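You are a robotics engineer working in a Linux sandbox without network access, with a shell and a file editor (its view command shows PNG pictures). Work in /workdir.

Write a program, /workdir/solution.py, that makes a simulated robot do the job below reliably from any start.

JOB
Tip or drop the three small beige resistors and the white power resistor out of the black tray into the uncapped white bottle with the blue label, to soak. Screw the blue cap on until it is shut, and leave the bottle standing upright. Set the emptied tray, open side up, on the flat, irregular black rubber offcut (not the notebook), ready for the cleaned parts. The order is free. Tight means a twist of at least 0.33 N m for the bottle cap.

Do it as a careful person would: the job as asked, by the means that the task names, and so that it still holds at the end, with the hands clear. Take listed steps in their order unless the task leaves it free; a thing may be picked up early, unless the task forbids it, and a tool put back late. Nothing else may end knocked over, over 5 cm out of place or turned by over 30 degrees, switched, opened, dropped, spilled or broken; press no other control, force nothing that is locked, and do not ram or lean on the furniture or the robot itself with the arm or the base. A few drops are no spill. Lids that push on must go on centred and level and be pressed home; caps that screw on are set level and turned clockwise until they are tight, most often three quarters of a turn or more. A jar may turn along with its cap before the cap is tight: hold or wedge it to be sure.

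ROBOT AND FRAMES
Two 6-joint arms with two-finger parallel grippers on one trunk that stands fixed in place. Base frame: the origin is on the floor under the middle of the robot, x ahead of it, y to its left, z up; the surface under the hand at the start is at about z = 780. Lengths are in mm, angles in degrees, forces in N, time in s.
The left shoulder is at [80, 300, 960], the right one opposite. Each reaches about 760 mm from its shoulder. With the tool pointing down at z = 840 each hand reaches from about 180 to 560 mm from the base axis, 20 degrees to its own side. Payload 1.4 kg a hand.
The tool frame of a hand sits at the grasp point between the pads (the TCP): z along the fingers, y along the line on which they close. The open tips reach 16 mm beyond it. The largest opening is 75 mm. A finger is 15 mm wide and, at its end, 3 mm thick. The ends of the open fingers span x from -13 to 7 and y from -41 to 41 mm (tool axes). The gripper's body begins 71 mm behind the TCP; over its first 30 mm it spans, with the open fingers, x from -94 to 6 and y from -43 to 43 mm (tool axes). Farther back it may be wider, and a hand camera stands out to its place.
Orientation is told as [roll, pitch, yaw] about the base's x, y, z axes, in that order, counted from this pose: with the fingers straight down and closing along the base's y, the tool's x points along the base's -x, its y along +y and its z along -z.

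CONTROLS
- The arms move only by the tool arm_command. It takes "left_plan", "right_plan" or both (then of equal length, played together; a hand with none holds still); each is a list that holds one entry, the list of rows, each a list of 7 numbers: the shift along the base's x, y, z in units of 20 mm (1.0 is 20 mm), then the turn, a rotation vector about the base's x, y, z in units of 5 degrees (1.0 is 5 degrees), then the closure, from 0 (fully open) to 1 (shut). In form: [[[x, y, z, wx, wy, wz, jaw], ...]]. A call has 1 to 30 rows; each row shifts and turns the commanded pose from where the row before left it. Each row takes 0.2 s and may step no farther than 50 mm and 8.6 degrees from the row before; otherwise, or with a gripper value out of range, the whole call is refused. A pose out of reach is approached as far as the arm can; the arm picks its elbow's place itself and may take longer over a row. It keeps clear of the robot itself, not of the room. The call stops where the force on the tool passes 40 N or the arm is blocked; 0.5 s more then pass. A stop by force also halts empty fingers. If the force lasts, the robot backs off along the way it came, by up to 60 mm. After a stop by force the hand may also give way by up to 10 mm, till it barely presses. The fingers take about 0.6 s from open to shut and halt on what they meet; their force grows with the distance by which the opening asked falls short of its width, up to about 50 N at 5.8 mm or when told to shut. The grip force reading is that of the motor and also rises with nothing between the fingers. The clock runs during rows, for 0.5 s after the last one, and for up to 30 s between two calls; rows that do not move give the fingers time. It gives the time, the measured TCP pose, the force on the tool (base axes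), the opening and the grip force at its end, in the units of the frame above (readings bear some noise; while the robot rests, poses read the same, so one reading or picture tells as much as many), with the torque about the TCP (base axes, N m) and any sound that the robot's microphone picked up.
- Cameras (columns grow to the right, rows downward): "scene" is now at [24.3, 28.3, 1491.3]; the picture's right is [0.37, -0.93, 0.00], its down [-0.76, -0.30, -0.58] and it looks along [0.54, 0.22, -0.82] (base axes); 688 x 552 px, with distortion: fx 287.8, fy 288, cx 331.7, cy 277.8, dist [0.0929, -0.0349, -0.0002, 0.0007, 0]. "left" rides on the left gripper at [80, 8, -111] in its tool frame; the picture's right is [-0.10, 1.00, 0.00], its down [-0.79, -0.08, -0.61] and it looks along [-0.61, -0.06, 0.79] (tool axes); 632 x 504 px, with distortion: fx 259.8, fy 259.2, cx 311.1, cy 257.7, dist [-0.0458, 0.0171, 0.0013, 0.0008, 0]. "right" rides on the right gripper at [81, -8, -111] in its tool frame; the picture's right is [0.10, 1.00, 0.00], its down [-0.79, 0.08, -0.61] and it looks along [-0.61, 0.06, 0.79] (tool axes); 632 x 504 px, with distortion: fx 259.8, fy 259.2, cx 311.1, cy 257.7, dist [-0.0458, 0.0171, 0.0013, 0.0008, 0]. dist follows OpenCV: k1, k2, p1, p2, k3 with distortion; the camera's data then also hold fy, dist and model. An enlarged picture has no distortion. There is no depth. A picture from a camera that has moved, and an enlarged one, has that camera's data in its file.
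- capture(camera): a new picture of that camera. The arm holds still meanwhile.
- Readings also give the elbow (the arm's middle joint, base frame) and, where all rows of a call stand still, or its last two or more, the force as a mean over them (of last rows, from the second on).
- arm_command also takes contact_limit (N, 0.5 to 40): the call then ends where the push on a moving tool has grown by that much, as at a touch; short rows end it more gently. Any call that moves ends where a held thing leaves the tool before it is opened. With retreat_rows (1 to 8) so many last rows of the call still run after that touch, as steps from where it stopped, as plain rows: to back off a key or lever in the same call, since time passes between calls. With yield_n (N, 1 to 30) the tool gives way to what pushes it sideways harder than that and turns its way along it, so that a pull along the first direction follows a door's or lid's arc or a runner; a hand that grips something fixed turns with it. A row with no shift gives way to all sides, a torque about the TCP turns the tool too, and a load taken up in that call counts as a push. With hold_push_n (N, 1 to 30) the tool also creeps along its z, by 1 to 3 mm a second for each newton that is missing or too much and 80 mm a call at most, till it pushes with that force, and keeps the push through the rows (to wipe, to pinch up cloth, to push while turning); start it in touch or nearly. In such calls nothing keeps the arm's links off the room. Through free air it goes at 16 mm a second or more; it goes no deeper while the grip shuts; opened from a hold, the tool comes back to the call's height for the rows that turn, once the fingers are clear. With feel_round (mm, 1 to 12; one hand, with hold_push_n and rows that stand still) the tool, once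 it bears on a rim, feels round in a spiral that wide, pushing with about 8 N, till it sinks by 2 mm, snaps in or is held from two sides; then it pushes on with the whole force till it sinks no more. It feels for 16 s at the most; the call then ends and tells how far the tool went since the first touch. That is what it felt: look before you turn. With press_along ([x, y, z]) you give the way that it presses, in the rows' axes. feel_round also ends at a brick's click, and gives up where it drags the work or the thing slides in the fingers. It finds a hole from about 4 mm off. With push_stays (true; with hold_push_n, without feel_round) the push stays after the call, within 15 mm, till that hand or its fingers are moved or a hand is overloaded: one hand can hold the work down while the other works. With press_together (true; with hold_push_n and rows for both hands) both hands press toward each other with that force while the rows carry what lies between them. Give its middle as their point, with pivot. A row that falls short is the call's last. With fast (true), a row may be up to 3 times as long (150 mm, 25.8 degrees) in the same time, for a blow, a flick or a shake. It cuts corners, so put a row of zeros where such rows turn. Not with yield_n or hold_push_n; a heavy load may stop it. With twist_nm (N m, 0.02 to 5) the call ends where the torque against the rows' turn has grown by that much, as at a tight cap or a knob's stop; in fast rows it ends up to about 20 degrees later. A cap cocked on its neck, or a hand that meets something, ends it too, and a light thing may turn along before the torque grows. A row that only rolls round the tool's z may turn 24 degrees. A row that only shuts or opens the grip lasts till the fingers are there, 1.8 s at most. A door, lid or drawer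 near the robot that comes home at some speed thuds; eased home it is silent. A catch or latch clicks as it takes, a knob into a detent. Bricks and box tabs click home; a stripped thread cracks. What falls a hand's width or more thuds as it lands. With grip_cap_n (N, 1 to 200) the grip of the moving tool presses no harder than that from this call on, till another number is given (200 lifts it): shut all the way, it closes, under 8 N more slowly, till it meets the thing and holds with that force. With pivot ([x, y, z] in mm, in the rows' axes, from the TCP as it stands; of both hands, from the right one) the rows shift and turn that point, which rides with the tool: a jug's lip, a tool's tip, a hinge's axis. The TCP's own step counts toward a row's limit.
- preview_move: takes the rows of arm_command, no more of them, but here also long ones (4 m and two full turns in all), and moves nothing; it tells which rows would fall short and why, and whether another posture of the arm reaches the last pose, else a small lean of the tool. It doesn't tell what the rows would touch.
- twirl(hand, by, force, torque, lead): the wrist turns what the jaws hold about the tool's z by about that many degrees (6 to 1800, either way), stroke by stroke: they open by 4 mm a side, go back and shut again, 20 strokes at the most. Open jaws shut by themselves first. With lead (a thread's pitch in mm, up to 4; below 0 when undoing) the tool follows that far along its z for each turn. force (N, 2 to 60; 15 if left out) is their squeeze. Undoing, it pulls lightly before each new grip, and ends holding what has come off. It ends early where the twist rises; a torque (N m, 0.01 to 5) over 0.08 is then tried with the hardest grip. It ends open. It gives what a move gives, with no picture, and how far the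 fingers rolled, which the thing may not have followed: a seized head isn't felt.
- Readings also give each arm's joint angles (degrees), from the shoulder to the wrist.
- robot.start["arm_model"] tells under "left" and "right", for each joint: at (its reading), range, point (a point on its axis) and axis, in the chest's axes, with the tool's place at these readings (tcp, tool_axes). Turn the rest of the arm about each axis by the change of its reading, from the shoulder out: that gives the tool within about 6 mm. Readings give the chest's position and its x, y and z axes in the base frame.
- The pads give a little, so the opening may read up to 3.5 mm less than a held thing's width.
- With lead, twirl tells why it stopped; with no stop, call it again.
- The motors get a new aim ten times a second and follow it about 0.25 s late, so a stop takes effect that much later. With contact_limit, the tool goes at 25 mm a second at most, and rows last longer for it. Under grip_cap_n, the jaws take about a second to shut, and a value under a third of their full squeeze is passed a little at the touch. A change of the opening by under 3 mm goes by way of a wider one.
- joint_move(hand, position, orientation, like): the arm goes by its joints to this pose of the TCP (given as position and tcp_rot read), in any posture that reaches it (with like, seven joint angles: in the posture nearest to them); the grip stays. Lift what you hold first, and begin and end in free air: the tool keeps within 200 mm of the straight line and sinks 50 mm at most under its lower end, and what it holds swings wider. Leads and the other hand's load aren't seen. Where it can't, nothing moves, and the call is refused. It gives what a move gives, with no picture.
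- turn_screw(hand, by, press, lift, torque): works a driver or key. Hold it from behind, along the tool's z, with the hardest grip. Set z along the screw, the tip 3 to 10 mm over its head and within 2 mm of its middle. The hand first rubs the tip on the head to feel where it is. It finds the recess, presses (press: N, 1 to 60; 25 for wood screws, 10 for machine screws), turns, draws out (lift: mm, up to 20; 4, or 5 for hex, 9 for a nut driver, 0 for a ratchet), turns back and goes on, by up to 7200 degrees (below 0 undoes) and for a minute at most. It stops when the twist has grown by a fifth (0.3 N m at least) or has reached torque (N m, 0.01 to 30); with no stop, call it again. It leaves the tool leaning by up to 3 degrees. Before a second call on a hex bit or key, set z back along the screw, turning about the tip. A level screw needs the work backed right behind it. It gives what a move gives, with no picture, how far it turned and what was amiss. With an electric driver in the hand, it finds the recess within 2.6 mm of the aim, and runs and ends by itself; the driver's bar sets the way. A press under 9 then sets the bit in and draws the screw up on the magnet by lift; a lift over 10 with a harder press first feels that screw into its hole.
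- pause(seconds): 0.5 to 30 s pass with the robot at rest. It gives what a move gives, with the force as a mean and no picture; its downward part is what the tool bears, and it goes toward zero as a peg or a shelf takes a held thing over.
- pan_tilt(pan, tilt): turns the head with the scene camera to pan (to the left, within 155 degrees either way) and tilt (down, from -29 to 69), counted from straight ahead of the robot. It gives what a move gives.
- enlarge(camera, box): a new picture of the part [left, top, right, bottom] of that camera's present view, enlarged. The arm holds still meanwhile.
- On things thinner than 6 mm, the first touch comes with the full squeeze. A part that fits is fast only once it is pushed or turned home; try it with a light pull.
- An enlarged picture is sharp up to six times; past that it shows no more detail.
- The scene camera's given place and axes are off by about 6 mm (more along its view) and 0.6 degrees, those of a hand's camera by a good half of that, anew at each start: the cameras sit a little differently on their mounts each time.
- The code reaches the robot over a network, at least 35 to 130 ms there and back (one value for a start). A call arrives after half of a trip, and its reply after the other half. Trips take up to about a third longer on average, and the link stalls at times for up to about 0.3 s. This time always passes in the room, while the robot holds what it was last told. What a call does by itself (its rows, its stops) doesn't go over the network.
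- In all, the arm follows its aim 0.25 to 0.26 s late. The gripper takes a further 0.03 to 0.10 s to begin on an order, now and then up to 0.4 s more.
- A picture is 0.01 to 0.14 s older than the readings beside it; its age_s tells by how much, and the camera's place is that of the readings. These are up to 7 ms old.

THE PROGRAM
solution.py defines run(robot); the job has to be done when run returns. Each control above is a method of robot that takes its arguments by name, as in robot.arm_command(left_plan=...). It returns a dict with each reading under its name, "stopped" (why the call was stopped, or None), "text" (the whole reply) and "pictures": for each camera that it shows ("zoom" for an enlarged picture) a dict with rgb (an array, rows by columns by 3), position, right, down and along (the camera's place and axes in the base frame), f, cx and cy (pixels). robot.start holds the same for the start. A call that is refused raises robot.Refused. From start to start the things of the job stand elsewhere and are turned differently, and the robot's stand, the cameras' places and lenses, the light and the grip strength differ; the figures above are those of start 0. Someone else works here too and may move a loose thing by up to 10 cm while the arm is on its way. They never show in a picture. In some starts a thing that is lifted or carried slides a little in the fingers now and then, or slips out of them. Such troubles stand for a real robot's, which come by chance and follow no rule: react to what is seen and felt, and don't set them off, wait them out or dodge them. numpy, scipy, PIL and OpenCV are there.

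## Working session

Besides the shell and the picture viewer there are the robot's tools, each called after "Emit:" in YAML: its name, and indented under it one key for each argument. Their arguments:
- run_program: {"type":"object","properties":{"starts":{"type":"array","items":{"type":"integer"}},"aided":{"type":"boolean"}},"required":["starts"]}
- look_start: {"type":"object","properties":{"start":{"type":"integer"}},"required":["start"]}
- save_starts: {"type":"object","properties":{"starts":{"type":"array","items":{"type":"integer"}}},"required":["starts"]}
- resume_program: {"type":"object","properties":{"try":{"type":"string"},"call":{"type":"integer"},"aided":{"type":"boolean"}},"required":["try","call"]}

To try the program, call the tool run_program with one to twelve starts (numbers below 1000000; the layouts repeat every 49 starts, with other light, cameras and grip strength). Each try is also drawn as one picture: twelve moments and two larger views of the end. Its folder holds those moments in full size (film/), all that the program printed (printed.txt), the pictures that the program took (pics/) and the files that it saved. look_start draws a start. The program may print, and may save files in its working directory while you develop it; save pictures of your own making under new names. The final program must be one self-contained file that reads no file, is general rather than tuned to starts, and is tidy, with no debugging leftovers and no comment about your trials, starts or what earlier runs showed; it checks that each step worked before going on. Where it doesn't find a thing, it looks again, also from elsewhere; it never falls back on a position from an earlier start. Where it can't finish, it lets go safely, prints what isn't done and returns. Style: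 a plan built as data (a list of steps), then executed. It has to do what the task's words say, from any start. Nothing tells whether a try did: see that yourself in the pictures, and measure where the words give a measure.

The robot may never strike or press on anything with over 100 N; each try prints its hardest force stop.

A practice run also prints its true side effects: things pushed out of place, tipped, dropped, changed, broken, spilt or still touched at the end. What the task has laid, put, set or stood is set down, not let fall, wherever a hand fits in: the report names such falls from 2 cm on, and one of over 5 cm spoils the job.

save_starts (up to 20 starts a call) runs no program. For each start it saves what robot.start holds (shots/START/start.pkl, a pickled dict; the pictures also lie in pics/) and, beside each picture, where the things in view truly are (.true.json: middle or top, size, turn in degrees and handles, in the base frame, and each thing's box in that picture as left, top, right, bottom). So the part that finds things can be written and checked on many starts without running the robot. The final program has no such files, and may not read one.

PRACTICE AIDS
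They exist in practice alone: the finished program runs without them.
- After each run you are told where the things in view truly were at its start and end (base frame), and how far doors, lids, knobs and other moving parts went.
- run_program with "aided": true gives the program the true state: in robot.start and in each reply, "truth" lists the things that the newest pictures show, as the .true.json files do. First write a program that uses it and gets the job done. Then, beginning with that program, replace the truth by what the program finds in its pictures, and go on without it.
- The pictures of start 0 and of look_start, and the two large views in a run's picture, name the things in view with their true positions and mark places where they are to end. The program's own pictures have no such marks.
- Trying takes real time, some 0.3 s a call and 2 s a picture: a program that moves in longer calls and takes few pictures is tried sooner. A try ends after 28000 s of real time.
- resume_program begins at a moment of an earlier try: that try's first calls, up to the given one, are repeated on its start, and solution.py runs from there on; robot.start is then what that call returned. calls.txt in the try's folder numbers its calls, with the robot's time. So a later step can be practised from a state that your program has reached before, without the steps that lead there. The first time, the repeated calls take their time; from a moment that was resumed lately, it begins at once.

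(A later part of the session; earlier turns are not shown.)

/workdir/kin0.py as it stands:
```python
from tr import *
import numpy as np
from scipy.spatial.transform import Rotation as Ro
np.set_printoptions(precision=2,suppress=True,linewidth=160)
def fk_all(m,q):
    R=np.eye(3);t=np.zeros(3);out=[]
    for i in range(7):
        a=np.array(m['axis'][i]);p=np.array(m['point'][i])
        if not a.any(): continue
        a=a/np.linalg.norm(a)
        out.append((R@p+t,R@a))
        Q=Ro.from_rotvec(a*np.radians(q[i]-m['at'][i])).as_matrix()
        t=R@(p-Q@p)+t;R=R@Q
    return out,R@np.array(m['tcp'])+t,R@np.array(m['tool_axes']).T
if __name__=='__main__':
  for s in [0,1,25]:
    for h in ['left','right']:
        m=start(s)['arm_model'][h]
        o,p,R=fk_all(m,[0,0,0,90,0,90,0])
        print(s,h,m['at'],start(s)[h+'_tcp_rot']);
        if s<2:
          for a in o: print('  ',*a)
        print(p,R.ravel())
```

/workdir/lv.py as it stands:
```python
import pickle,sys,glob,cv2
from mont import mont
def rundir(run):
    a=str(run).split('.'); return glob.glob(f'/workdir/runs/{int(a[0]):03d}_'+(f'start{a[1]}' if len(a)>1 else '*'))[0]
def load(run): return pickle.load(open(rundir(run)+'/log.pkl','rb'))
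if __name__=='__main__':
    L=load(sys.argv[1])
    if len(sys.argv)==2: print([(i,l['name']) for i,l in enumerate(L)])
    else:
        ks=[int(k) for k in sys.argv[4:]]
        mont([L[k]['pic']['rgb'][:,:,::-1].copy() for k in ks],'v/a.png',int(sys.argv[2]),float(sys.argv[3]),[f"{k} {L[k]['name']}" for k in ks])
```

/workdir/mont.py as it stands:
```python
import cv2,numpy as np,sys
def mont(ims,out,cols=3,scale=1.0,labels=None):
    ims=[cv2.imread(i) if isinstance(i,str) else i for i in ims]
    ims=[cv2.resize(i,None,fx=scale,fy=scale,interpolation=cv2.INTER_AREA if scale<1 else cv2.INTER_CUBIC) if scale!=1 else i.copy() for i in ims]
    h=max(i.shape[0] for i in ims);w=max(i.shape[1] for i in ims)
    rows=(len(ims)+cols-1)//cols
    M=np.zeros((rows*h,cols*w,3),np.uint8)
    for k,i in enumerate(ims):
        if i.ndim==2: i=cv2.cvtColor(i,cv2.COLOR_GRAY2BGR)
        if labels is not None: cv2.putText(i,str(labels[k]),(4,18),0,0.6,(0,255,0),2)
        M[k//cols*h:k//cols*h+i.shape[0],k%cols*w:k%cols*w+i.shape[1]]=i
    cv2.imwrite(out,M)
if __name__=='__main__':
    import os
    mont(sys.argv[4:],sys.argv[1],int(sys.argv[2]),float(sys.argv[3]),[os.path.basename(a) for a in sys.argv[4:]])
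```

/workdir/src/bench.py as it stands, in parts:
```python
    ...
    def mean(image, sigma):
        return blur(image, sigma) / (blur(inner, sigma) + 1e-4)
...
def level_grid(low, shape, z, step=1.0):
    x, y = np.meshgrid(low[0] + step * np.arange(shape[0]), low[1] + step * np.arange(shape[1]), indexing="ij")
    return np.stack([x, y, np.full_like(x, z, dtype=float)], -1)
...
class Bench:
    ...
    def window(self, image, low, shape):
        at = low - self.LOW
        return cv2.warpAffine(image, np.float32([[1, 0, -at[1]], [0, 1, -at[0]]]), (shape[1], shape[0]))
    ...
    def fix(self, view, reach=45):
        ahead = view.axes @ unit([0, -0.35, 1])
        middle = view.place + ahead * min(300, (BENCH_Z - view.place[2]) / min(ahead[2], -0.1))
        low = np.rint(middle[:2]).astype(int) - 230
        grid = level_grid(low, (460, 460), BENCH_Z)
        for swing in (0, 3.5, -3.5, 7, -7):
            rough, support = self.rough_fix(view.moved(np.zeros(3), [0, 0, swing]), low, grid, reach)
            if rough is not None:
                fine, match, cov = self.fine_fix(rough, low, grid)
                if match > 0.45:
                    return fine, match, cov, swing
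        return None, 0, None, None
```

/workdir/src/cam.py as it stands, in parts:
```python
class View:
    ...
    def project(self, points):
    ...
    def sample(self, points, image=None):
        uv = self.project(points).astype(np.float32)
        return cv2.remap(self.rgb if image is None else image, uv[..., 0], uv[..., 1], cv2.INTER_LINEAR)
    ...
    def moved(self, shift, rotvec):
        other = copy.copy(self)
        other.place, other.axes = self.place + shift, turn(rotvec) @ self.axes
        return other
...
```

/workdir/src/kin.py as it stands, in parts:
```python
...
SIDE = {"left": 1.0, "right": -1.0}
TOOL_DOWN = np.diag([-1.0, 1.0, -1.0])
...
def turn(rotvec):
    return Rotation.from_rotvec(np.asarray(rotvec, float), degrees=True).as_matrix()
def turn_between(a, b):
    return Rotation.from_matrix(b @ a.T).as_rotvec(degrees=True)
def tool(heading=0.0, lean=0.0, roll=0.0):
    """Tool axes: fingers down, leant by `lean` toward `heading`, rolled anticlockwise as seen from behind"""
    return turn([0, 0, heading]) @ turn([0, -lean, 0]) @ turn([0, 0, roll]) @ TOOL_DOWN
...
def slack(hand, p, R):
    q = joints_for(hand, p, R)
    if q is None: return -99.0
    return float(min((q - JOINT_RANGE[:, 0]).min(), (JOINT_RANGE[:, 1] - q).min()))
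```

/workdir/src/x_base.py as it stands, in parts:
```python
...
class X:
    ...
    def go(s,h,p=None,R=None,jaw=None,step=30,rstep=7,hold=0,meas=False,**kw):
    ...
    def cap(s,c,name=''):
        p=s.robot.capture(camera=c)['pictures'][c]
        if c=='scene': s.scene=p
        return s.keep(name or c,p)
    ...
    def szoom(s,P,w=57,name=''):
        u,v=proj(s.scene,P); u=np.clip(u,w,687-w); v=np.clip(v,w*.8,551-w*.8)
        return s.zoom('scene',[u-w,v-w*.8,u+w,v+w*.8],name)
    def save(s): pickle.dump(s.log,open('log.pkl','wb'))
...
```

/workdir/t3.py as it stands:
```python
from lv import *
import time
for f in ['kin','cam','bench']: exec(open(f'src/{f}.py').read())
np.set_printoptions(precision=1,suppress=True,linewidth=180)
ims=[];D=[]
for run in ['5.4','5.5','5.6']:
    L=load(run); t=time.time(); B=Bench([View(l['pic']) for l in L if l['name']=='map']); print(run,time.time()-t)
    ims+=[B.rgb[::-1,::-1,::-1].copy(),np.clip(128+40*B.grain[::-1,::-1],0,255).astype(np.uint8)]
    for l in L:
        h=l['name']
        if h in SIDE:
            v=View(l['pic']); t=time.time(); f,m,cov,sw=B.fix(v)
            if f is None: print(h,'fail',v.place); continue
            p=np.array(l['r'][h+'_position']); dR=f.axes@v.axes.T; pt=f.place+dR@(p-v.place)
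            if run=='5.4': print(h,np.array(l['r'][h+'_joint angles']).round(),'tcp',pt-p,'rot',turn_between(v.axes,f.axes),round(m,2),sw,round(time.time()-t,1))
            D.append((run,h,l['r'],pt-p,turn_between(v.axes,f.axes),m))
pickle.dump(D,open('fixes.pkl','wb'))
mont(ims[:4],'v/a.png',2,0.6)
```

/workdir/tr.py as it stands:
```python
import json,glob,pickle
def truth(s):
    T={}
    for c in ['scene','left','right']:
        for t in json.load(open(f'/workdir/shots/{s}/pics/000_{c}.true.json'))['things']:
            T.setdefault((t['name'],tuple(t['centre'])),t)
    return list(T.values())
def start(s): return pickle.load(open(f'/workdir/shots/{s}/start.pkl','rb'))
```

View /workdir/v/a.png

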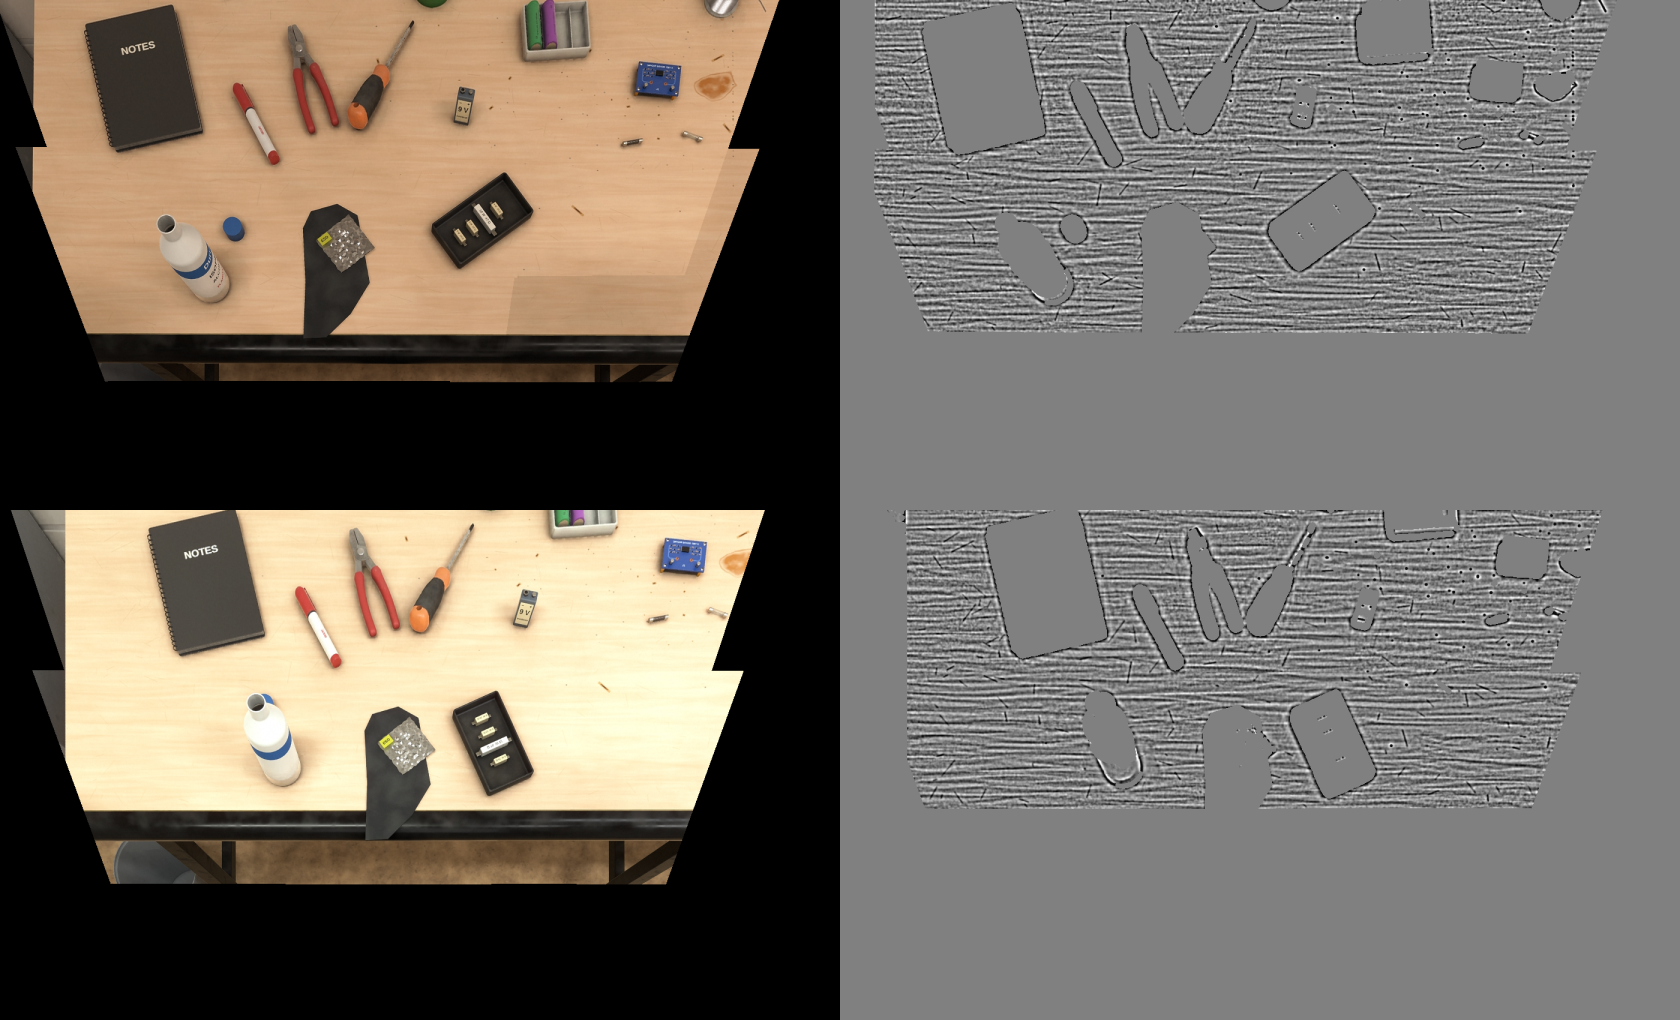

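```bash
cd /workdir; sed -i 's/if match > 0.45/if match > 0.25/' src/bench.py; sed -i "s/if run=='5.4': print(h,np.array(l\['r'\]\[h+'_joint angles'\]).round(),/if run=='5.6': print(h,/" t3.py; python t3.py; cat > t4.py <<'E'
from kin0 import *
import pickle
D=pickle.load(open('fixes.pkl','rb'))
M=start(0)['arm_model']
def J(h,r):
    o,p,R=fk_all(M[h],r[h+'_joint angles'])
    Jq=np.array([np.r_[np.radians(np.cross(a,p-c)),a] for c,a in o]).T
    Jt=np.vstack([R,np.zeros((3,3))]); Jr=np.vstack([np.zeros((3,3)),R])
    Jw=np.vstack([np.eye(3),np.zeros((3,3))]); Jwr=np.array([np.r_[np.radians(np.cross(a,p-[480,0,-180])),a] for a in np.eye(3)]).T
    coms=[(o[1][0]+o[2][0])/2,(o[2][0]+o[3][0])/2,o[4][0],o[5][0],p-44*R[:,0]-90*R[:,2]];ms=[1.4,1.0,.45,.35,.6]
    tau=[sum(np.cross(coms[k]-o[j][0],[0,0,-9.81*ms[k]])@o[j][1]/1000 for k in range(max(j-1,0),5)) for j in range(6)]
    return np.hstack([Jq,Jt,Jr,Jw,Jwr,(Jq*tau)[:,1:5]]),Jq,tau
sig=np.array([2]*6+[3]*3+[.4]*3+[8]*3+[.6]*3+[.2,.2,.5,.5])
for run in ['5.4','5.5','5.6']:
  for h in ['left','right']:
    d=[x for x in D if x[0]==run and x[1]==h]
    w=np.tile([1,1,1,4,4,4],len(d))
    A=np.vstack([J(h,x[2])[0] for x in d]);b=np.concatenate([np.r_[x[3],x[4]] for x in d])
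    s=np.linalg.solve((A.T*w*w)@A+np.diag(1/sig**2),(A.T*w*w)@b)
    res=(b-A@s).reshape(-1,6)
    print(run,h,len(d),s[:6],s[6:9],s[12:15],s[18:],'res',res.std(0),'qres',np.std([np.linalg.solve(J(h,x[2])[1],r) for x,r in zip(d,res)],0))
E
python t4.py
```

```text
5.4 2.7180123329162598
5.5 2.3657054901123047
5.6 2.4022436141967773
left fail [ 457.6  216.2 1041.6]
left tcp [-15.7   3.3 -14.2] rot [ 1.7 -0.5 -1.8] 0.62 0 0.3
left fail [ 449.    57.9 1008.7]
left fail [ 309.8  176.  1000.9]
left tcp [  6.9 -11.3   5.2] rot [-2.1 -4.1 -2.1] 0.67 0 0.3
left fail [436.9  46.8 990.7]
left tcp [ -1.  -16.5  10.2] rot [-2.4 -3.4 -2.3] 0.63 0 0.4
left fail [309.1 381.2 996.8]
left tcp [ 5.3  1.2 14.4] rot [-2.1 -4.7 -2.2] 0.31 0 0.4
left tcp [ 8.5 -7.8 17.2] rot [-2.6 -5.5 -1.9] 0.58 0 0.5
left tcp [-0.2  2.8  6.4] rot [-0.2 -5.  -2.1] 0.59 0 0.4
left fail [452.7 135.7 994.3]
left tcp [ 0.6 -5.  13.2] rot [-1.1 -4.2 -2.2] 0.56 3.5 0.7
left tcp [ 1.8  6.2 10.1] rot [ 0.4 -5.1 -2.1] 0.66 0 0.3
right tcp [ 0.6 -6.3 -4.1] rot [-4.  -0.5  7.2] 0.51 0 0.4
right tcp [8.5 2.7 1.4] rot [-4.6 -0.   6.9] 0.54 0 0.4
right tcp [ 5.9  0.2 -3.1] rot [-5.9 -1.1  5.3] 0.44 3.5 0.5
right tcp [ 6.9 -6.8 -7.3] rot [-7.  -2.3  5.5] 0.48 0 0.4
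right tcp [ 7.3  3.5 -0.1] rot [-5.  -1.8  6.8] 0.58 0 0.3
right tcp [-2.6  1.3 -4.6] rot [-3.   0.2  7.3] 0.49 0 0.4
right tcp [ 8.3 -8.1 -2.6] rot [-6.1 -1.8  5. ] 0.55 0 0.4
right tcp [ 5.2 -8.  -6. ] rot [-5.6 -3.5  4.9] 0.39 3.5 0.9
right tcp [10.   5.1  2.5] rot [-2.3  1.5  7.8] 0.65 0 0.4
right tcp [ 1.7 -4.8 -6.3] rot [-4.6  1.4  6.2] 0.3 3.5 0.9
right tcp [ 8.5 -5.7 -6.1] rot [-6.4 -2.3  5. ] 0.52 0 0.5
right tcp [ 8.  -6.2 -5.2] rot [-3.7 -2.   6. ] 0.29 0 0.4
right tcp [4.9 0.7 1.2] rot [-3.3  1.8  7.4] 0.5 0 0.5
right tcp [ 4.4 -7.5 -2.6] rot [-4.5 -0.5  7.3] 0.53 0 0.4
5.4 left 14 [0.35 0.   0.21 0.49 0.81 0.33] [-0.35 -0.67  4.73] [-1.29 -2.97  0.05] [ 0.04  0.01  0.15 -0.11] res [0.37 0.7  0.59 0.09 0.06 0.17] qres [0.15 0.14 0.28 0.23 0.22 0.14]
5.4 right 14 [-0.86 -0.14  0.84  0.44 -2.23  1.44] [-0.68  0.48 -4.06] [-0.5  -3.84  7.68] [0.07 0.01 0.4  0.06] res [0.41 0.88 0.62 0.13 0.07 0.21] qres [0.16 0.21 0.4  0.29 0.28 0.16]
5.5 left 14 [-0.36 -0.83  0.18  0.48 -1.44 -3.03] [ 1.1  -0.09 -1.6 ] [ 2.11 -2.75 -7.41] [ 0.08 -0.1   0.63 -0.19] res [0.77 1.06 0.77 0.13 0.15 0.19] qres [0.21 0.51 1.03 0.66 0.31 0.17]
5.5 right 14 [ 0.16 -1.75  0.93  1.    0.93  1.18] [-3.38 -2.01 -1.11] [ 7.68  2.64 -5.44] [ 0.1  -0.02  0.3   0.06] res [1.   1.61 1.23 0.21 0.2  0.24] qres [0.3  0.63 1.21 0.79 0.47 0.18]
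5.6 left 8 [-0.73  2.06 -0.96 -7.51 -1.51 -3.07] [-4.26  4.92 -7.28] [-8.95 -4.67  4.41] [-0.35  0.88  0.83  0.05] res [4.4  2.12 6.39 0.61 0.77 0.19] qres [0.46 0.79 1.62 0.94 0.68 0.27]
5.6 right 14 [ 0.34  0.07  0.43  1.7   0.46 -7.1 ] [-2.96 -2.47 -6.35] [17.68  6.41  4.29] [ 0.06  0.1  -0.2  -0.08] res [0.93 1.98 1.01 0.44 0.36 0.33] qres [0.55 0.39 0.78 0.87 0.85 0.37]
```

```bash
cd /workdir; python lv.py 5.6 3 0.6 7 9 10 11 12 13
```

```text
(no output)
```

View /workdir/v/a.png

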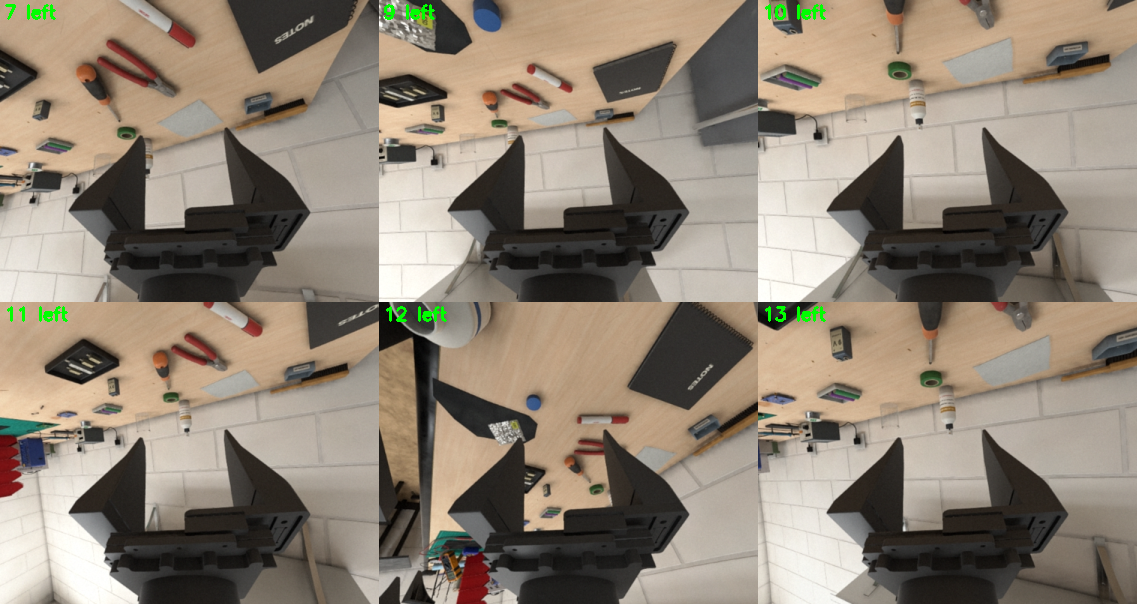

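```bash
cd /workdir; cat > t5.py <<'E'
from lv import *
import time
for f in ['kin','cam','bench']: exec(open(f'src/{f}.py').read())
np.set_printoptions(precision=1,suppress=True,linewidth=180)
D=[d for d in pickle.load(open('fixes.pkl','rb')) if d[0]!='5.6']
for run in ['5.6']:
    L=load(run); B=Bench([View(l['pic']) for l in L if l['name']=='map'])
    for l in L:
        h=l['name']
        if h in SIDE:
            v=View(l['pic']); p=np.array(l['r'][h+'_position']);c=[]
            for a in [0,-3,3,-6,6]:
                w=v.axes[:,0]*a+([0,0,6] if h=='right' else [0,0,-2])
                f,m,cov,sw=B.fix(v.moved(turn(w)@(v.place-p)-(v.place-p),w))
                if f is not None:
                    f,m,cov,sw=B.fix(f,15)
                    if f is not None: c.append((m,f))
            if not c: print('fail');continue
            m,f=max(c,key=lambda x:x[0])
            dR=f.axes@v.axes.T; pt=f.place+dR@(p-v.place)
            print(h,np.array(l['r'][h+'_joint angles']).round(),'tcp',pt-p,'rot',turn_between(v.axes,f.axes),round(m,2),len(c))
            D.append((run,h,l['r'],pt-p,turn_between(v.axes,f.axes),m))
pickle.dump(D,open('fixes.pkl','wb'))
g=B.grain[220:480,250:700]; s=cv2.matchTemplate(cv2.copyMakeBorder(B.grain,100,100,200,200,0),g,cv2.TM_CCORR)/(g**2).sum()
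mx=cv2.dilate(s,np.ones((21,61)));pk=np.argwhere((s==mx)&(s>0.05)); print([(tuple(p-[320,450]),round(float(s[tuple(p)]),2)) for p in pk][:10])
E
python t5.py; python t4.py | tail -2
```

```text
fail
left [ 22. -10.   0. 124.  18. 104.  12.] tcp [-15.7   3.5 -14.3] rot [ 1.7 -0.5 -1.8] 0.62 4
left [ 31.  40.   0.  57.  35. 107.  15.] tcp [ 1.4 -0.3 13.4] rot [-0.3 -4.2 -2.1] 0.52 2
left [ 27.  -1.   0. 115.  16.  94.   3.] tcp [-1.1 -5.6 18.3] rot [-0.3 -4.8 -2.1] 0.58 2
left [ 20.  18.   0.  77.  75.  92. -30.] tcp [  6.1 -10.9   4.7] rot [-2.2 -4.3 -2.1] 0.66 5
left [ 33.  39.   0.  64.  28. 102.  10.] tcp [ 2.2 -1.5 14. ] rot [-0.4 -4.3 -2. ] 0.49 2
left [ 37.  17.   0.  85.  52.  90. -78.] tcp [ -1.2 -16.6  10.1] rot [-2.4 -3.4 -2.3] 0.63 5
left [-13.  -6.   0. 120.  18.  73. -16.] tcp [-2.6  5.7 22.1] rot [ 2.5 -5.4 -1.7] 0.64 2
left [ 29.  17.   0.  96.  17.  78. -10.] tcp [ 0.9 -4.5 18.4] rot [-0.7 -5.2 -1.7] 0.5 2
left [34. 50.  0. 31. 75. 98. 37.] tcp [ 8.1 -7.5 16.6] rot [-2.7 -5.6 -2. ] 0.57 3
left [12. 43.  0. 49. 66. 83. 61.] tcp [-0.1  3.   6.4] rot [-0.2 -5.  -2.1] 0.6 5
left [24. 31.  0. 75. 24. 86. -3.] tcp [ 2.  -2.2 16.5] rot [ 0.1 -5.1 -1.6] 0.48 2
left [43. 41.  0. 54. 35. 99.  7.] tcp [ 0.4 -5.2 13.4] rot [-1.1 -4.2 -2.2] 0.57 3
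left [-2. 14.  0. 86. 56. 86. 32.] tcp [ 1.7  6.2 10. ] rot [ 0.5 -5.2 -2.1] 0.67 4
right [ 24.  13.   0. 110.  32.  88.  55.] tcp [ 0.5 -6.1 -4.1] rot [-4.  -0.5  7.2] 0.52 5
right [ 26.  17.   0. 105.  33.  90. -57.] tcp [8.6 3.2 1.6] rot [-4.7  0.   6.9] 0.54 5
right [ 12.  26.   0. 104.   1.  79.  -9.] tcp [ 5.6  0.5 -1.8] rot [-6.1 -0.6  5.1] 0.45 4
right [ 46.  11.   0. 102.  20. 103.  11.] tcp [ 6.5 -5.8 -4.2] rot [-7.1 -1.9  5.3] 0.53 3
right [ 48.  26.   0.  73.  56.  93. -66.] tcp [ 7.6  3.5 -0.1] rot [-5.  -1.7  6.8] 0.58 5
right [-2. 53.  0. 36. 66. 80. 54.] tcp [-2.5  2.1 -4.8] rot [-3.2  0.1  7.1] 0.49 5
right [ 31.  15.   0. 129. -13.  85.  -3.] tcp [ 8.3 -7.5 -2.8] rot [-6.3 -1.9  5. ] 0.54 5
right [ 33.  13.   0. 102.  15.  84.  -5.] tcp [ 7.9 -5.6 -3.8] rot [-6.2 -2.6  4.9] 0.51 4
right [ 12.  18.   0. 112.  40.  94. -51.] tcp [10.1  5.4  2.7] rot [-2.4  1.6  7.8] 0.65 5
right [ -4. -12.   0. 135.   8.  95.   4.] tcp [ 2.7 -0.2 -2.5] rot [-5.2  2.7  5.7] 0.42 3
right [35. 48.  0. 47. 34. 88. -1.] tcp [ 8.5 -5.5 -5.4] rot [-6.4 -2.2  5. ] 0.53 3
right [ 16.  23.   0. 106.   5.  73. -15.] tcp [ 7.2 -0.3 -3.3] rot [-5.7 -1.9  5.2] 0.5 4
right [ 4. 28.  0. 98. 28. 92. -5.] tcp [4.9 0.7 0.7] rot [-3.4  1.6  7.4] 0.51 5
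right [40. 29.  0. 63. 64. 98. 38.] tcp [ 4.2 -7.6 -2.5] rot [-4.6 -0.5  7.3] 0.52 5
[((np.int64(-140), np.int64(544)), 0.05), ((np.int64(-139), np.int64(29)), 0.05), ((np.int64(-116), np.int64(477)), 0.05), ((np.int64(-113), np.int64(27)), 0.08), ((np.int64(-93), np.int64(431)), 0.06), ((np.int64(-90), np.int64(513)), 0.05), ((np.int64(-84), np.int64(73)), 0.06), ((np.int64(-70), np.int64(613)), 0.06), ((np.int64(-69), np.int64(655)), 0.05), ((np.int64(-61), np.int64(530)), 0.05)]
5.6 left 13 [-0.9   1.14 -1.23 -7.39 -2.33 -2.81] [-4.44  4.35  1.19] [-15.63   2.14   9.09] [-0.21  0.81  0.27  0.17] res [3.56 1.87 7.7  0.36 0.91 0.2 ] qres [0.18 0.78 1.78 1.09 0.32 0.2 ]
5.6 right 14 [ 0.27 -0.77  1.08  1.58  0.57 -7.26] [-3.17 -1.75 -3.19] [15.47  6.96  1.9 ] [ 0.08 -0.06  0.43  0.34] res [0.62 1.28 0.53 0.16 0.13 0.18] qres [0.21 0.38 0.75 0.54 0.31 0.14]
```

```bash
cd /workdir; head -9 runs/005_start6/say.txt; head -7 runs/005_start4/say.txt | tail -3; cat > t6.py <<'E'
from lv import *
for f in ['kin','cam','bench']: exec(open(f'src/{f}.py').read())
L=load('5.6'); B=Bench([View(l['pic']) for l in L if l['name']=='map'])
G=level_grid([350,-200],(500,700),780)
ims=[B.window(B.rgb,np.array([350,-200]),(500,700))]+[View(L[k]['pic']).sample(G) for k in [7,9,11]]
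mont([cv2.addWeighted(i,0.6,ims[0],0.4,0)[::-1,::-1,::-1].copy() for i in ims[1:]],'v/a.png',3,0.8)
E
python t6.py
```

```text
left to [395.1 302.4 974.8] err [-1.3  0.9 -5.8] [0.1 1.1 0.1] F [-0.8, -0.8, -2.5] [0.0, -0.07, 0.04] w 74.9 0.0 None []
left to [ 260.  560. 1000.] err [-2.5 -4.4 -1.1] [0.  0.5 0.2] F [-3.6, -6.2, -3.4] [-0.08, 0.06, 0.04] w 74.9 0.1 None []
right to [ 398.3 -299.2  969.4] err [ 2.9  0.6 -5.5] [0.  0.4 0.1] F [-3.2, 0.2, -2.1] [-0.04, -0.05, 0.02] w 74.9 0.1 None []
right to [ 260. -560. 1000.] err [0.  1.4 1.2] [ 0.1  0.5 -0.2] F [-4.2, 6.3, -4.3] [-0.03, 0.06, 0.03] w 74.9 0.2 None []
left to [570.9 175.9 976.4] err [-3.2  0.1 -6.4] [0.3 1.6 0.5] F [10.5, -2.3, 3.7] [0.03, 0.06, 0.05] w 74.9 0.0 None []
left to [413.7 188.6 995.8] err [ -1.5   2.4 -12.4] [ 0.4  0.8 -0.2] F [-1.0, 1.7, -4.3] [-0.04, -0.11, -0.02] w 74.9 0.0 None []
left to [583.8  26.8 997.4] err [0.2 2.7 1.7] [-0.1  0.   0.3] F [-6.8, 4.2, -2.4] [-0.03, -0.01, 0.0] w 74.9 0.0 None []
left to [433.1 117.  989.8] err [1.3 0.9 0.5] [0.2 0.2 0.4] F [3.1, -2.4, 2.0] [0.0, 0.04, 0.0] w 74.9 0.0 None []
left to [ 405.4  203.1 1003.9] err [-1.  -0.2  0.5] [-0.3  0.   0.1] F [-4.0, 0.8, -1.1] [-0.04, -0.03, 0.03] w 74.9 0.0 None []
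left to [570.9 175.9 976.4] err [1.6 1.5 3.5] [-0.1 -0.9  0.5] F [-6.8, 2.5, -2.4] [-0.01, -0.08, 0.02] w 75.2 0.1 None []
left to [413.7 188.6 995.8] err [ 2.2  0.2 -1.6] [-0.1  0.5 -0.2] F [3.6, -0.7, 0.8] [-0.01, 0.04, -0.06] w 75.2 0.0 None []
left to [583.8  26.8 997.4] err [-0.   0.5  4.4] [-0.3 -0.4  0.1] F [-7.0, 4.9, -3.4] [-0.07, -0.05, -0.01] w 75.2 0.1 None []
```

View /workdir/v/a.png

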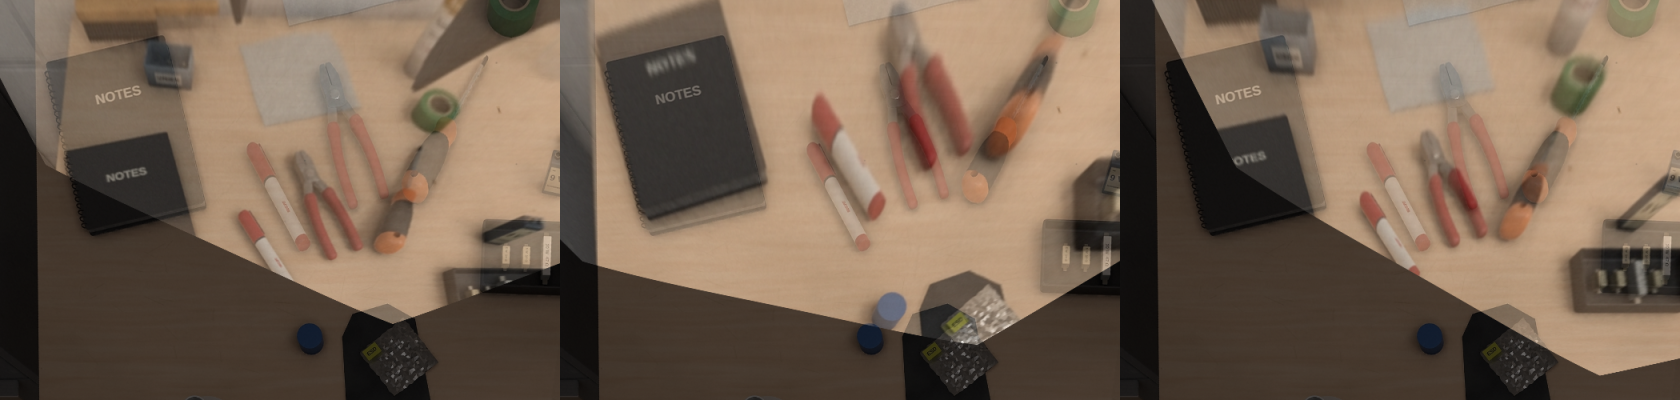

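```bash
cd /workdir; cat > src/x4.py <<'E'
def run(robot):
    x=X(robot); rng=np.random.default_rng(1)
    robot.pan_tilt(pan=0,tilt=55)
    for h in SIDE:
        x.go(h,x.cmd[h][0]+[0,0,85])
        x.go(h,[260,SIDE[h]*560,1000],tool(SIDE[h]*52,15))
    x.cap('scene')
    for px in [430,660]:
        for py in [0,330]: x.szoom([px,py,780],72,'map')
    h='left'
    def shots(n=2):
        x.cap(h)
        for i in range(n-1):
            x.r=robot.pause(seconds=1.0); x.cap(h)
    n=0
    while n<3:
        p=np.array([rng.uniform(400,620),SIDE[h]*rng.uniform(-100,350),rng.uniform(850,1000)])
        if h=='left' or p[1]>-50: p[2]=rng.uniform(975,1010)
        az=np.degrees(np.arctan2(p[1]-300*SIDE[h],p[0]-60))
        lean=rng.choice([0,10,25,50]); R=tool(az+rng.uniform(-20,20),lean,rng.uniform(-80,80) if lean<30 else 0)
        if slack(h,p,R)<8: continue
        p0,R0=x.cmd[h]; w=turn_between(R0,R)
        if min(slack(h,p0+(p-p0)*t,turn(w*t)@R0) for t in np.linspace(0,1,10))<3: continue
        n+=1; x.go(h,p,R,hold=1); shots(3)
    x.go(h,[420,300,980],tool(0,10)); shots(1)
    for lean in [0,10,20,30,20,10,0,-10,0]:
        x.go(h,[440,300,900],tool(0,lean)); shots(1)
    for d in [[0,0,0,20],[0,0,0,0],[0,0,0,-20],[0,0,0,0],[0,40,0,0],[0,0,0,0],[0,-40,0,0],[0,0,0,0]]:
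        x.go(h,np.array([440,300,900])+d[:3],tool(0,0,d[3])); shots(1)
    x.save()
E
cat src/kin.py src/x_base.py src/x4.py > solution.py
```

```text
(no output)
```

Emit:
run_program:
  starts: [6]
  aided: true

```text
start 6: the program ran to its end; ended at 50 s after 64 calls; force stops 0; side effects: none; picture: runs/006_start6/film.png
truly, at the start (base frame, mm): small resistor middle [520.0, -132.0, 788.0], turned 178.0 degrees; alcohol bottle middle [276.0, 206.0, 852.0], turned -143.0 degrees; small resistor middle [519.0, -157.0, 788.0], turned 178.0 degrees; small resistor middle [517.0, -207.0, 788.0], turned 178.0 degrees; power resistor middle [518.0, -182.0, 789.0], turned 178.0 degrees; screw tray middle [518.0, -177.0, 788.0], turned 178.0 degrees; antistatic rubber offcut middle [355.0, 15.0, 781.0], turned -90.0 degrees; bottle cap middle [420.0, 110.0, 787.0], turned -90.0 degrees; nine volt battery middle [610.0, -193.0, 804.0], turned -102.0 degrees; marker pen middle [595.0, 147.0, 789.0], turned 28.0 degrees; notebook middle [670.0, 337.0, 786.0], turned -77.0 degrees; empty antistatic bag middle [400.0, 1.0, 784.0], turned -52.0 degrees; blackened fuse middle [570.0, -550.0, 783.0], turned 10.0 degrees; lithium cell middle [747.0, -383.0, 794.0], turned -86.0 degrees; cross screwdriver middle [680.0, -63.0, 795.0], turned -28.0 degrees; lithium cell middle [749.0, -408.0, 794.0], turned -86.0 degrees
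truly, at the end (base frame, mm): small resistor middle [520.0, -132.0, 788.0], turned 178.0 degrees; alcohol bottle middle [276.0, 206.0, 852.0], turned -143.0 degrees; small resistor middle [519.0, -157.0, 788.0], turned 178.0 degrees; small resistor middle [517.0, -207.0, 788.0], turned 178.0 degrees; power resistor middle [518.0, -182.0, 789.0], turned 178.0 degrees; screw tray middle [518.0, -177.0, 788.0], turned 178.0 degrees; antistatic rubber offcut middle [355.0, 15.0, 781.0], turned -90.0 degrees; bottle cap middle [420.0, 110.0, 787.0], turned -90.0 degrees; marker pen middle [595.0, 147.0, 789.0], turned 28.0 degrees; notebook middle [670.0, 337.0, 786.0], turned -77.0 degrees; empty antistatic bag middle [400.0, 1.0, 784.0], turned -52.0 degrees; pliers middle [673.0, 55.0, 788.0], turned 18.0 degrees; blackened fuse middle [570.0, -550.0, 783.0], turned 10.0 degrees; black test probe middle [430.0, -844.0, 790.0], turned -87.0 degrees; red test probe middle [430.0, -871.0, 790.0], turned -87.0 degrees; cross screwdriver middle [680.0, -63.0, 795.0], turned -28.0 degrees
```

```bash
cd /workdir; cat > t5.py <<'E'
from lv import *
import time
for f in ['kin','cam','bench']: exec(open(f'src/{f}.py').read())
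np.set_printoptions(precision=1,suppress=True,linewidth=180)
D=[d for d in pickle.load(open('fixes.pkl','rb')) if d[0]!='6.6']
for run in ['6.6']:
    L=load(run); B=Bench([View(l['pic']) for l in L if l['name']=='map'])
    for l in L:
        h=l['name']
        if h in SIDE:
            v=View(l['pic']); p=np.array(l['r'][h+'_position']);c=[]
            for a in [0,-3,3,-6,6,-9]:
                w=v.axes[:,0]*a+([0,0,6] if h=='right' else [0,0,-2])
                f,m,cov,sw=B.fix(v.moved(np.zeros(3),w))
                if f is not None:
                    f,m,cov,sw=B.fix(f,15)
                    if f is not None: c.append((m,f))
            if not c: print('fail');continue
            m,f=max(c,key=lambda x:x[0])
            dR=f.axes@v.axes.T; pt=f.place+dR@(p-v.place)
            print(np.array(l['r'][h+'_joint angles']),'tcp',pt-p,'rot',turn_between(v.axes,f.axes),round(m,2),len(c))
            D.append((run,h,l['r'],pt-p,turn_between(v.axes,f.axes),m))
pickle.dump(D,open('fixes.pkl','wb'))
E
python t5.py
```

```text
[14.4 54.4  0.  29.  73.7 91.1 -4.4] tcp [17.3 -1.5 40.2] rot [-1.9 -9.2 -2.1] 0.54 2
[14.4 54.6  0.  28.5 73.6 91.1 -4.3] tcp [2.9 1.8 7.4] rot [-0.8 -4.4 -2. ] 0.54 5
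[14.4 54.6  0.  28.5 73.6 91.1 -4.3] tcp [3.2 2.2 7.3] rot [-0.9 -4.3 -2.1] 0.54 5
[ 21.7 -10.5   0.  124.3  18.2 103.2  11.8] tcp [-26.7   8.9 -34.2] rot [ 2.6  2.  -1.9] 0.6 1
[ 21.8 -10.5   0.  123.9  19.  103.2  11.8] tcp [-0.8 -2.7 18.1] rot [ 0.2 -4.3 -1.8] 0.62 3
[ 21.8 -10.6   0.  123.9  19.  103.2  11.8] tcp [-1.  -2.8 17.9] rot [ 0.2 -4.4 -1.8] 0.61 3
[ 30.9  40.    0.   57.7  33.9 106.4  14.8] tcp [ 1.7 -0.7 13.5] rot [-0.2 -4.2 -2.1] 0.5 2
[ 31.   40.2   0.   57.3  34.2 106.5  14.8] tcp [ 2.  -0.5 13.4] rot [-0.3 -4.2 -2.1] 0.52 4
[ 31.   40.4   0.   57.   34.4 106.5  14.8] tcp [ 1.5 -0.6 13.3] rot [-0.2 -4.2 -2. ] 0.53 2
[-0.5 20.4  0.  80.  69.5 90.2 -0.2] tcp [6.4 3.3 5.6] rot [-0.6 -5.1 -1.9] 0.71 5
[-0.2 34.8  0.  77.6 68.  90.2 -0.1] tcp [6.4 5.2 0.4] rot [-1.3 -4.8 -1.6] 0.73 6
[-0.1 26.7  0.  90.  53.8 90.1  0. ] tcp [7.  5.  4.8] rot [-0.6 -5.  -1.8] 0.72 6
[ -0.1  18.    0.  102.8  39.6  90.1   0. ] tcp [5.8 4.5 8.8] rot [-0.1 -5.  -1.9] 0.69 5
[ -0.1   9.9   0.  115.2  25.2  90.    0. ] tcp [ 4.6  4.5 13.4] rot [ 0.5 -5.  -1.9] 0.64 4
[ -0.1  16.6   0.  103.9  39.3  90.1   0. ] tcp [5.7 4.6 9.4] rot [-0.1 -5.  -1.9] 0.68 4
[ 0.  25.5  0.  90.8 53.5 90.1  0. ] tcp [6.4 4.7 4.8] rot [-0.6 -5.1 -1.9] 0.72 6
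[ 0.  35.6  0.  75.9 68.4 90.2 -0.1] tcp [7.2 4.9 0.8] rot [-1.2 -5.  -1.6] 0.74 6
[ 0.  46.5  0.  59.6 83.6 90.2 -0.1] tcp [ 6.8  5.2 -4.2] rot [-1.7 -5.3 -1.4] 0.74 6
[ 0.  36.9  0.  75.1 68.4 90.1 -0.1] tcp [7.1 4.8 0.3] rot [-1.2 -4.9 -1.6] 0.75 6
[-1.8 36.1  0.  76.1 68.3 90.2 17.7] tcp [5.3 5.  0.4] rot [-1.  -4.9 -2. ] 0.74 6
[ 0.  36.1  0.  76.1 68.3 90.2  0.6] tcp [6.5 4.9 0.1] rot [-1.2 -5.1 -1.6] 0.74 6
[  1.8  36.    0.   76.3  68.2  90.1 -17.7] tcp [8.2 2.6 0.6] rot [-1.4 -4.8 -1.5] 0.7 6
[ 0.1 36.1  0.  76.  68.3 90.1 -0.4] tcp [6.8 3.2 0.4] rot [-1.3 -5.1 -2. ] 0.74 6
[-5.  36.1  0.  76.  68.3 90.2 -5. ] tcp [6.6 5.1 0.1] rot [-1.  -5.2 -1.8] 0.76 6
[ 0.1 36.   0.  76.1 68.2 90.2 -0.3] tcp [6.9 4.7 0.3] rot [-1.2 -5.  -1.7] 0.74 6
[ 5.6 35.9  0.  76.2 68.2 90.1  5.3] tcp [7.  2.5 0. ] rot [-1.6 -4.9 -1.7] 0.74 6
[ 0.4 36.   0.  76.4 68.  90.1  0.5] tcp [6.9 3.1 0.2] rot [-1.2 -5.1 -1.8] 0.75 6
```

```bash
cd /workdir; cat > t7.py <<'E'
from lv import *
from tr import *
for f in ['kin','cam','bench']: exec(open(f'src/{f}.py').read())
np.set_printoptions(precision=2,suppress=True,linewidth=180)
ims=[]
for run in ['5.4','5.5','5.6']:
    for l in load(run):
        if l['name'].startswith('tips'):
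            h=l['name'][4:];v=View(l['pic']);p=np.array(l['r'][h+'_position']);R=Rotation.from_euler('xyz',l['r'][h+'_tcp_rot'],degrees=True).as_matrix()@TOOL_DOWN
            im=v.rgb[:,:,::-1].copy()
            for y in [-37.5,37.5]:
                for x,z in [(0,0),(0,16)]:
                    cv2.circle(im,tuple(v.project(p+R@[x,y,z]).round().astype(int).tolist()),3,(0,0,255),-1)
            ims.append(im[130:430])
mont(ims,'v/a.png',2)
for h in SIDE:
  A=[]
  for s in range(39):
    d=start(s);v=View(d['pictures'][h]);p=np.array(d[h+'_position']);R=Rotation.from_euler('xyz',d[h+'_tcp_rot'],degrees=True).as_matrix()@TOOL_DOWN
    A.append([*((v.place-p)@R),*Rotation.from_matrix(R.T@v.axes).as_rotvec(degrees=True),*v.focal,*v.centre,*v.dist[:2]*10])
  print(np.mean(A,0),np.std(A,0))
E
python t7.py
```

```text
[  80.34    7.86 -111.14  -28.43  -31.36   91.77  259.8   259.2   311.1   257.7    -0.46    0.17] [0.73 0.81 0.48 0.07 0.06 0.05 0.   0.   0.   0.   0.   0.  ]
[  80.32   -7.81 -110.9   -30.55  -27.73   81.11  259.8   259.2   311.1   257.7    -0.46    0.17] [0.53 0.46 0.39 0.06 0.05 0.05 0.   0.   0.   0.   0.   0.  ]
```

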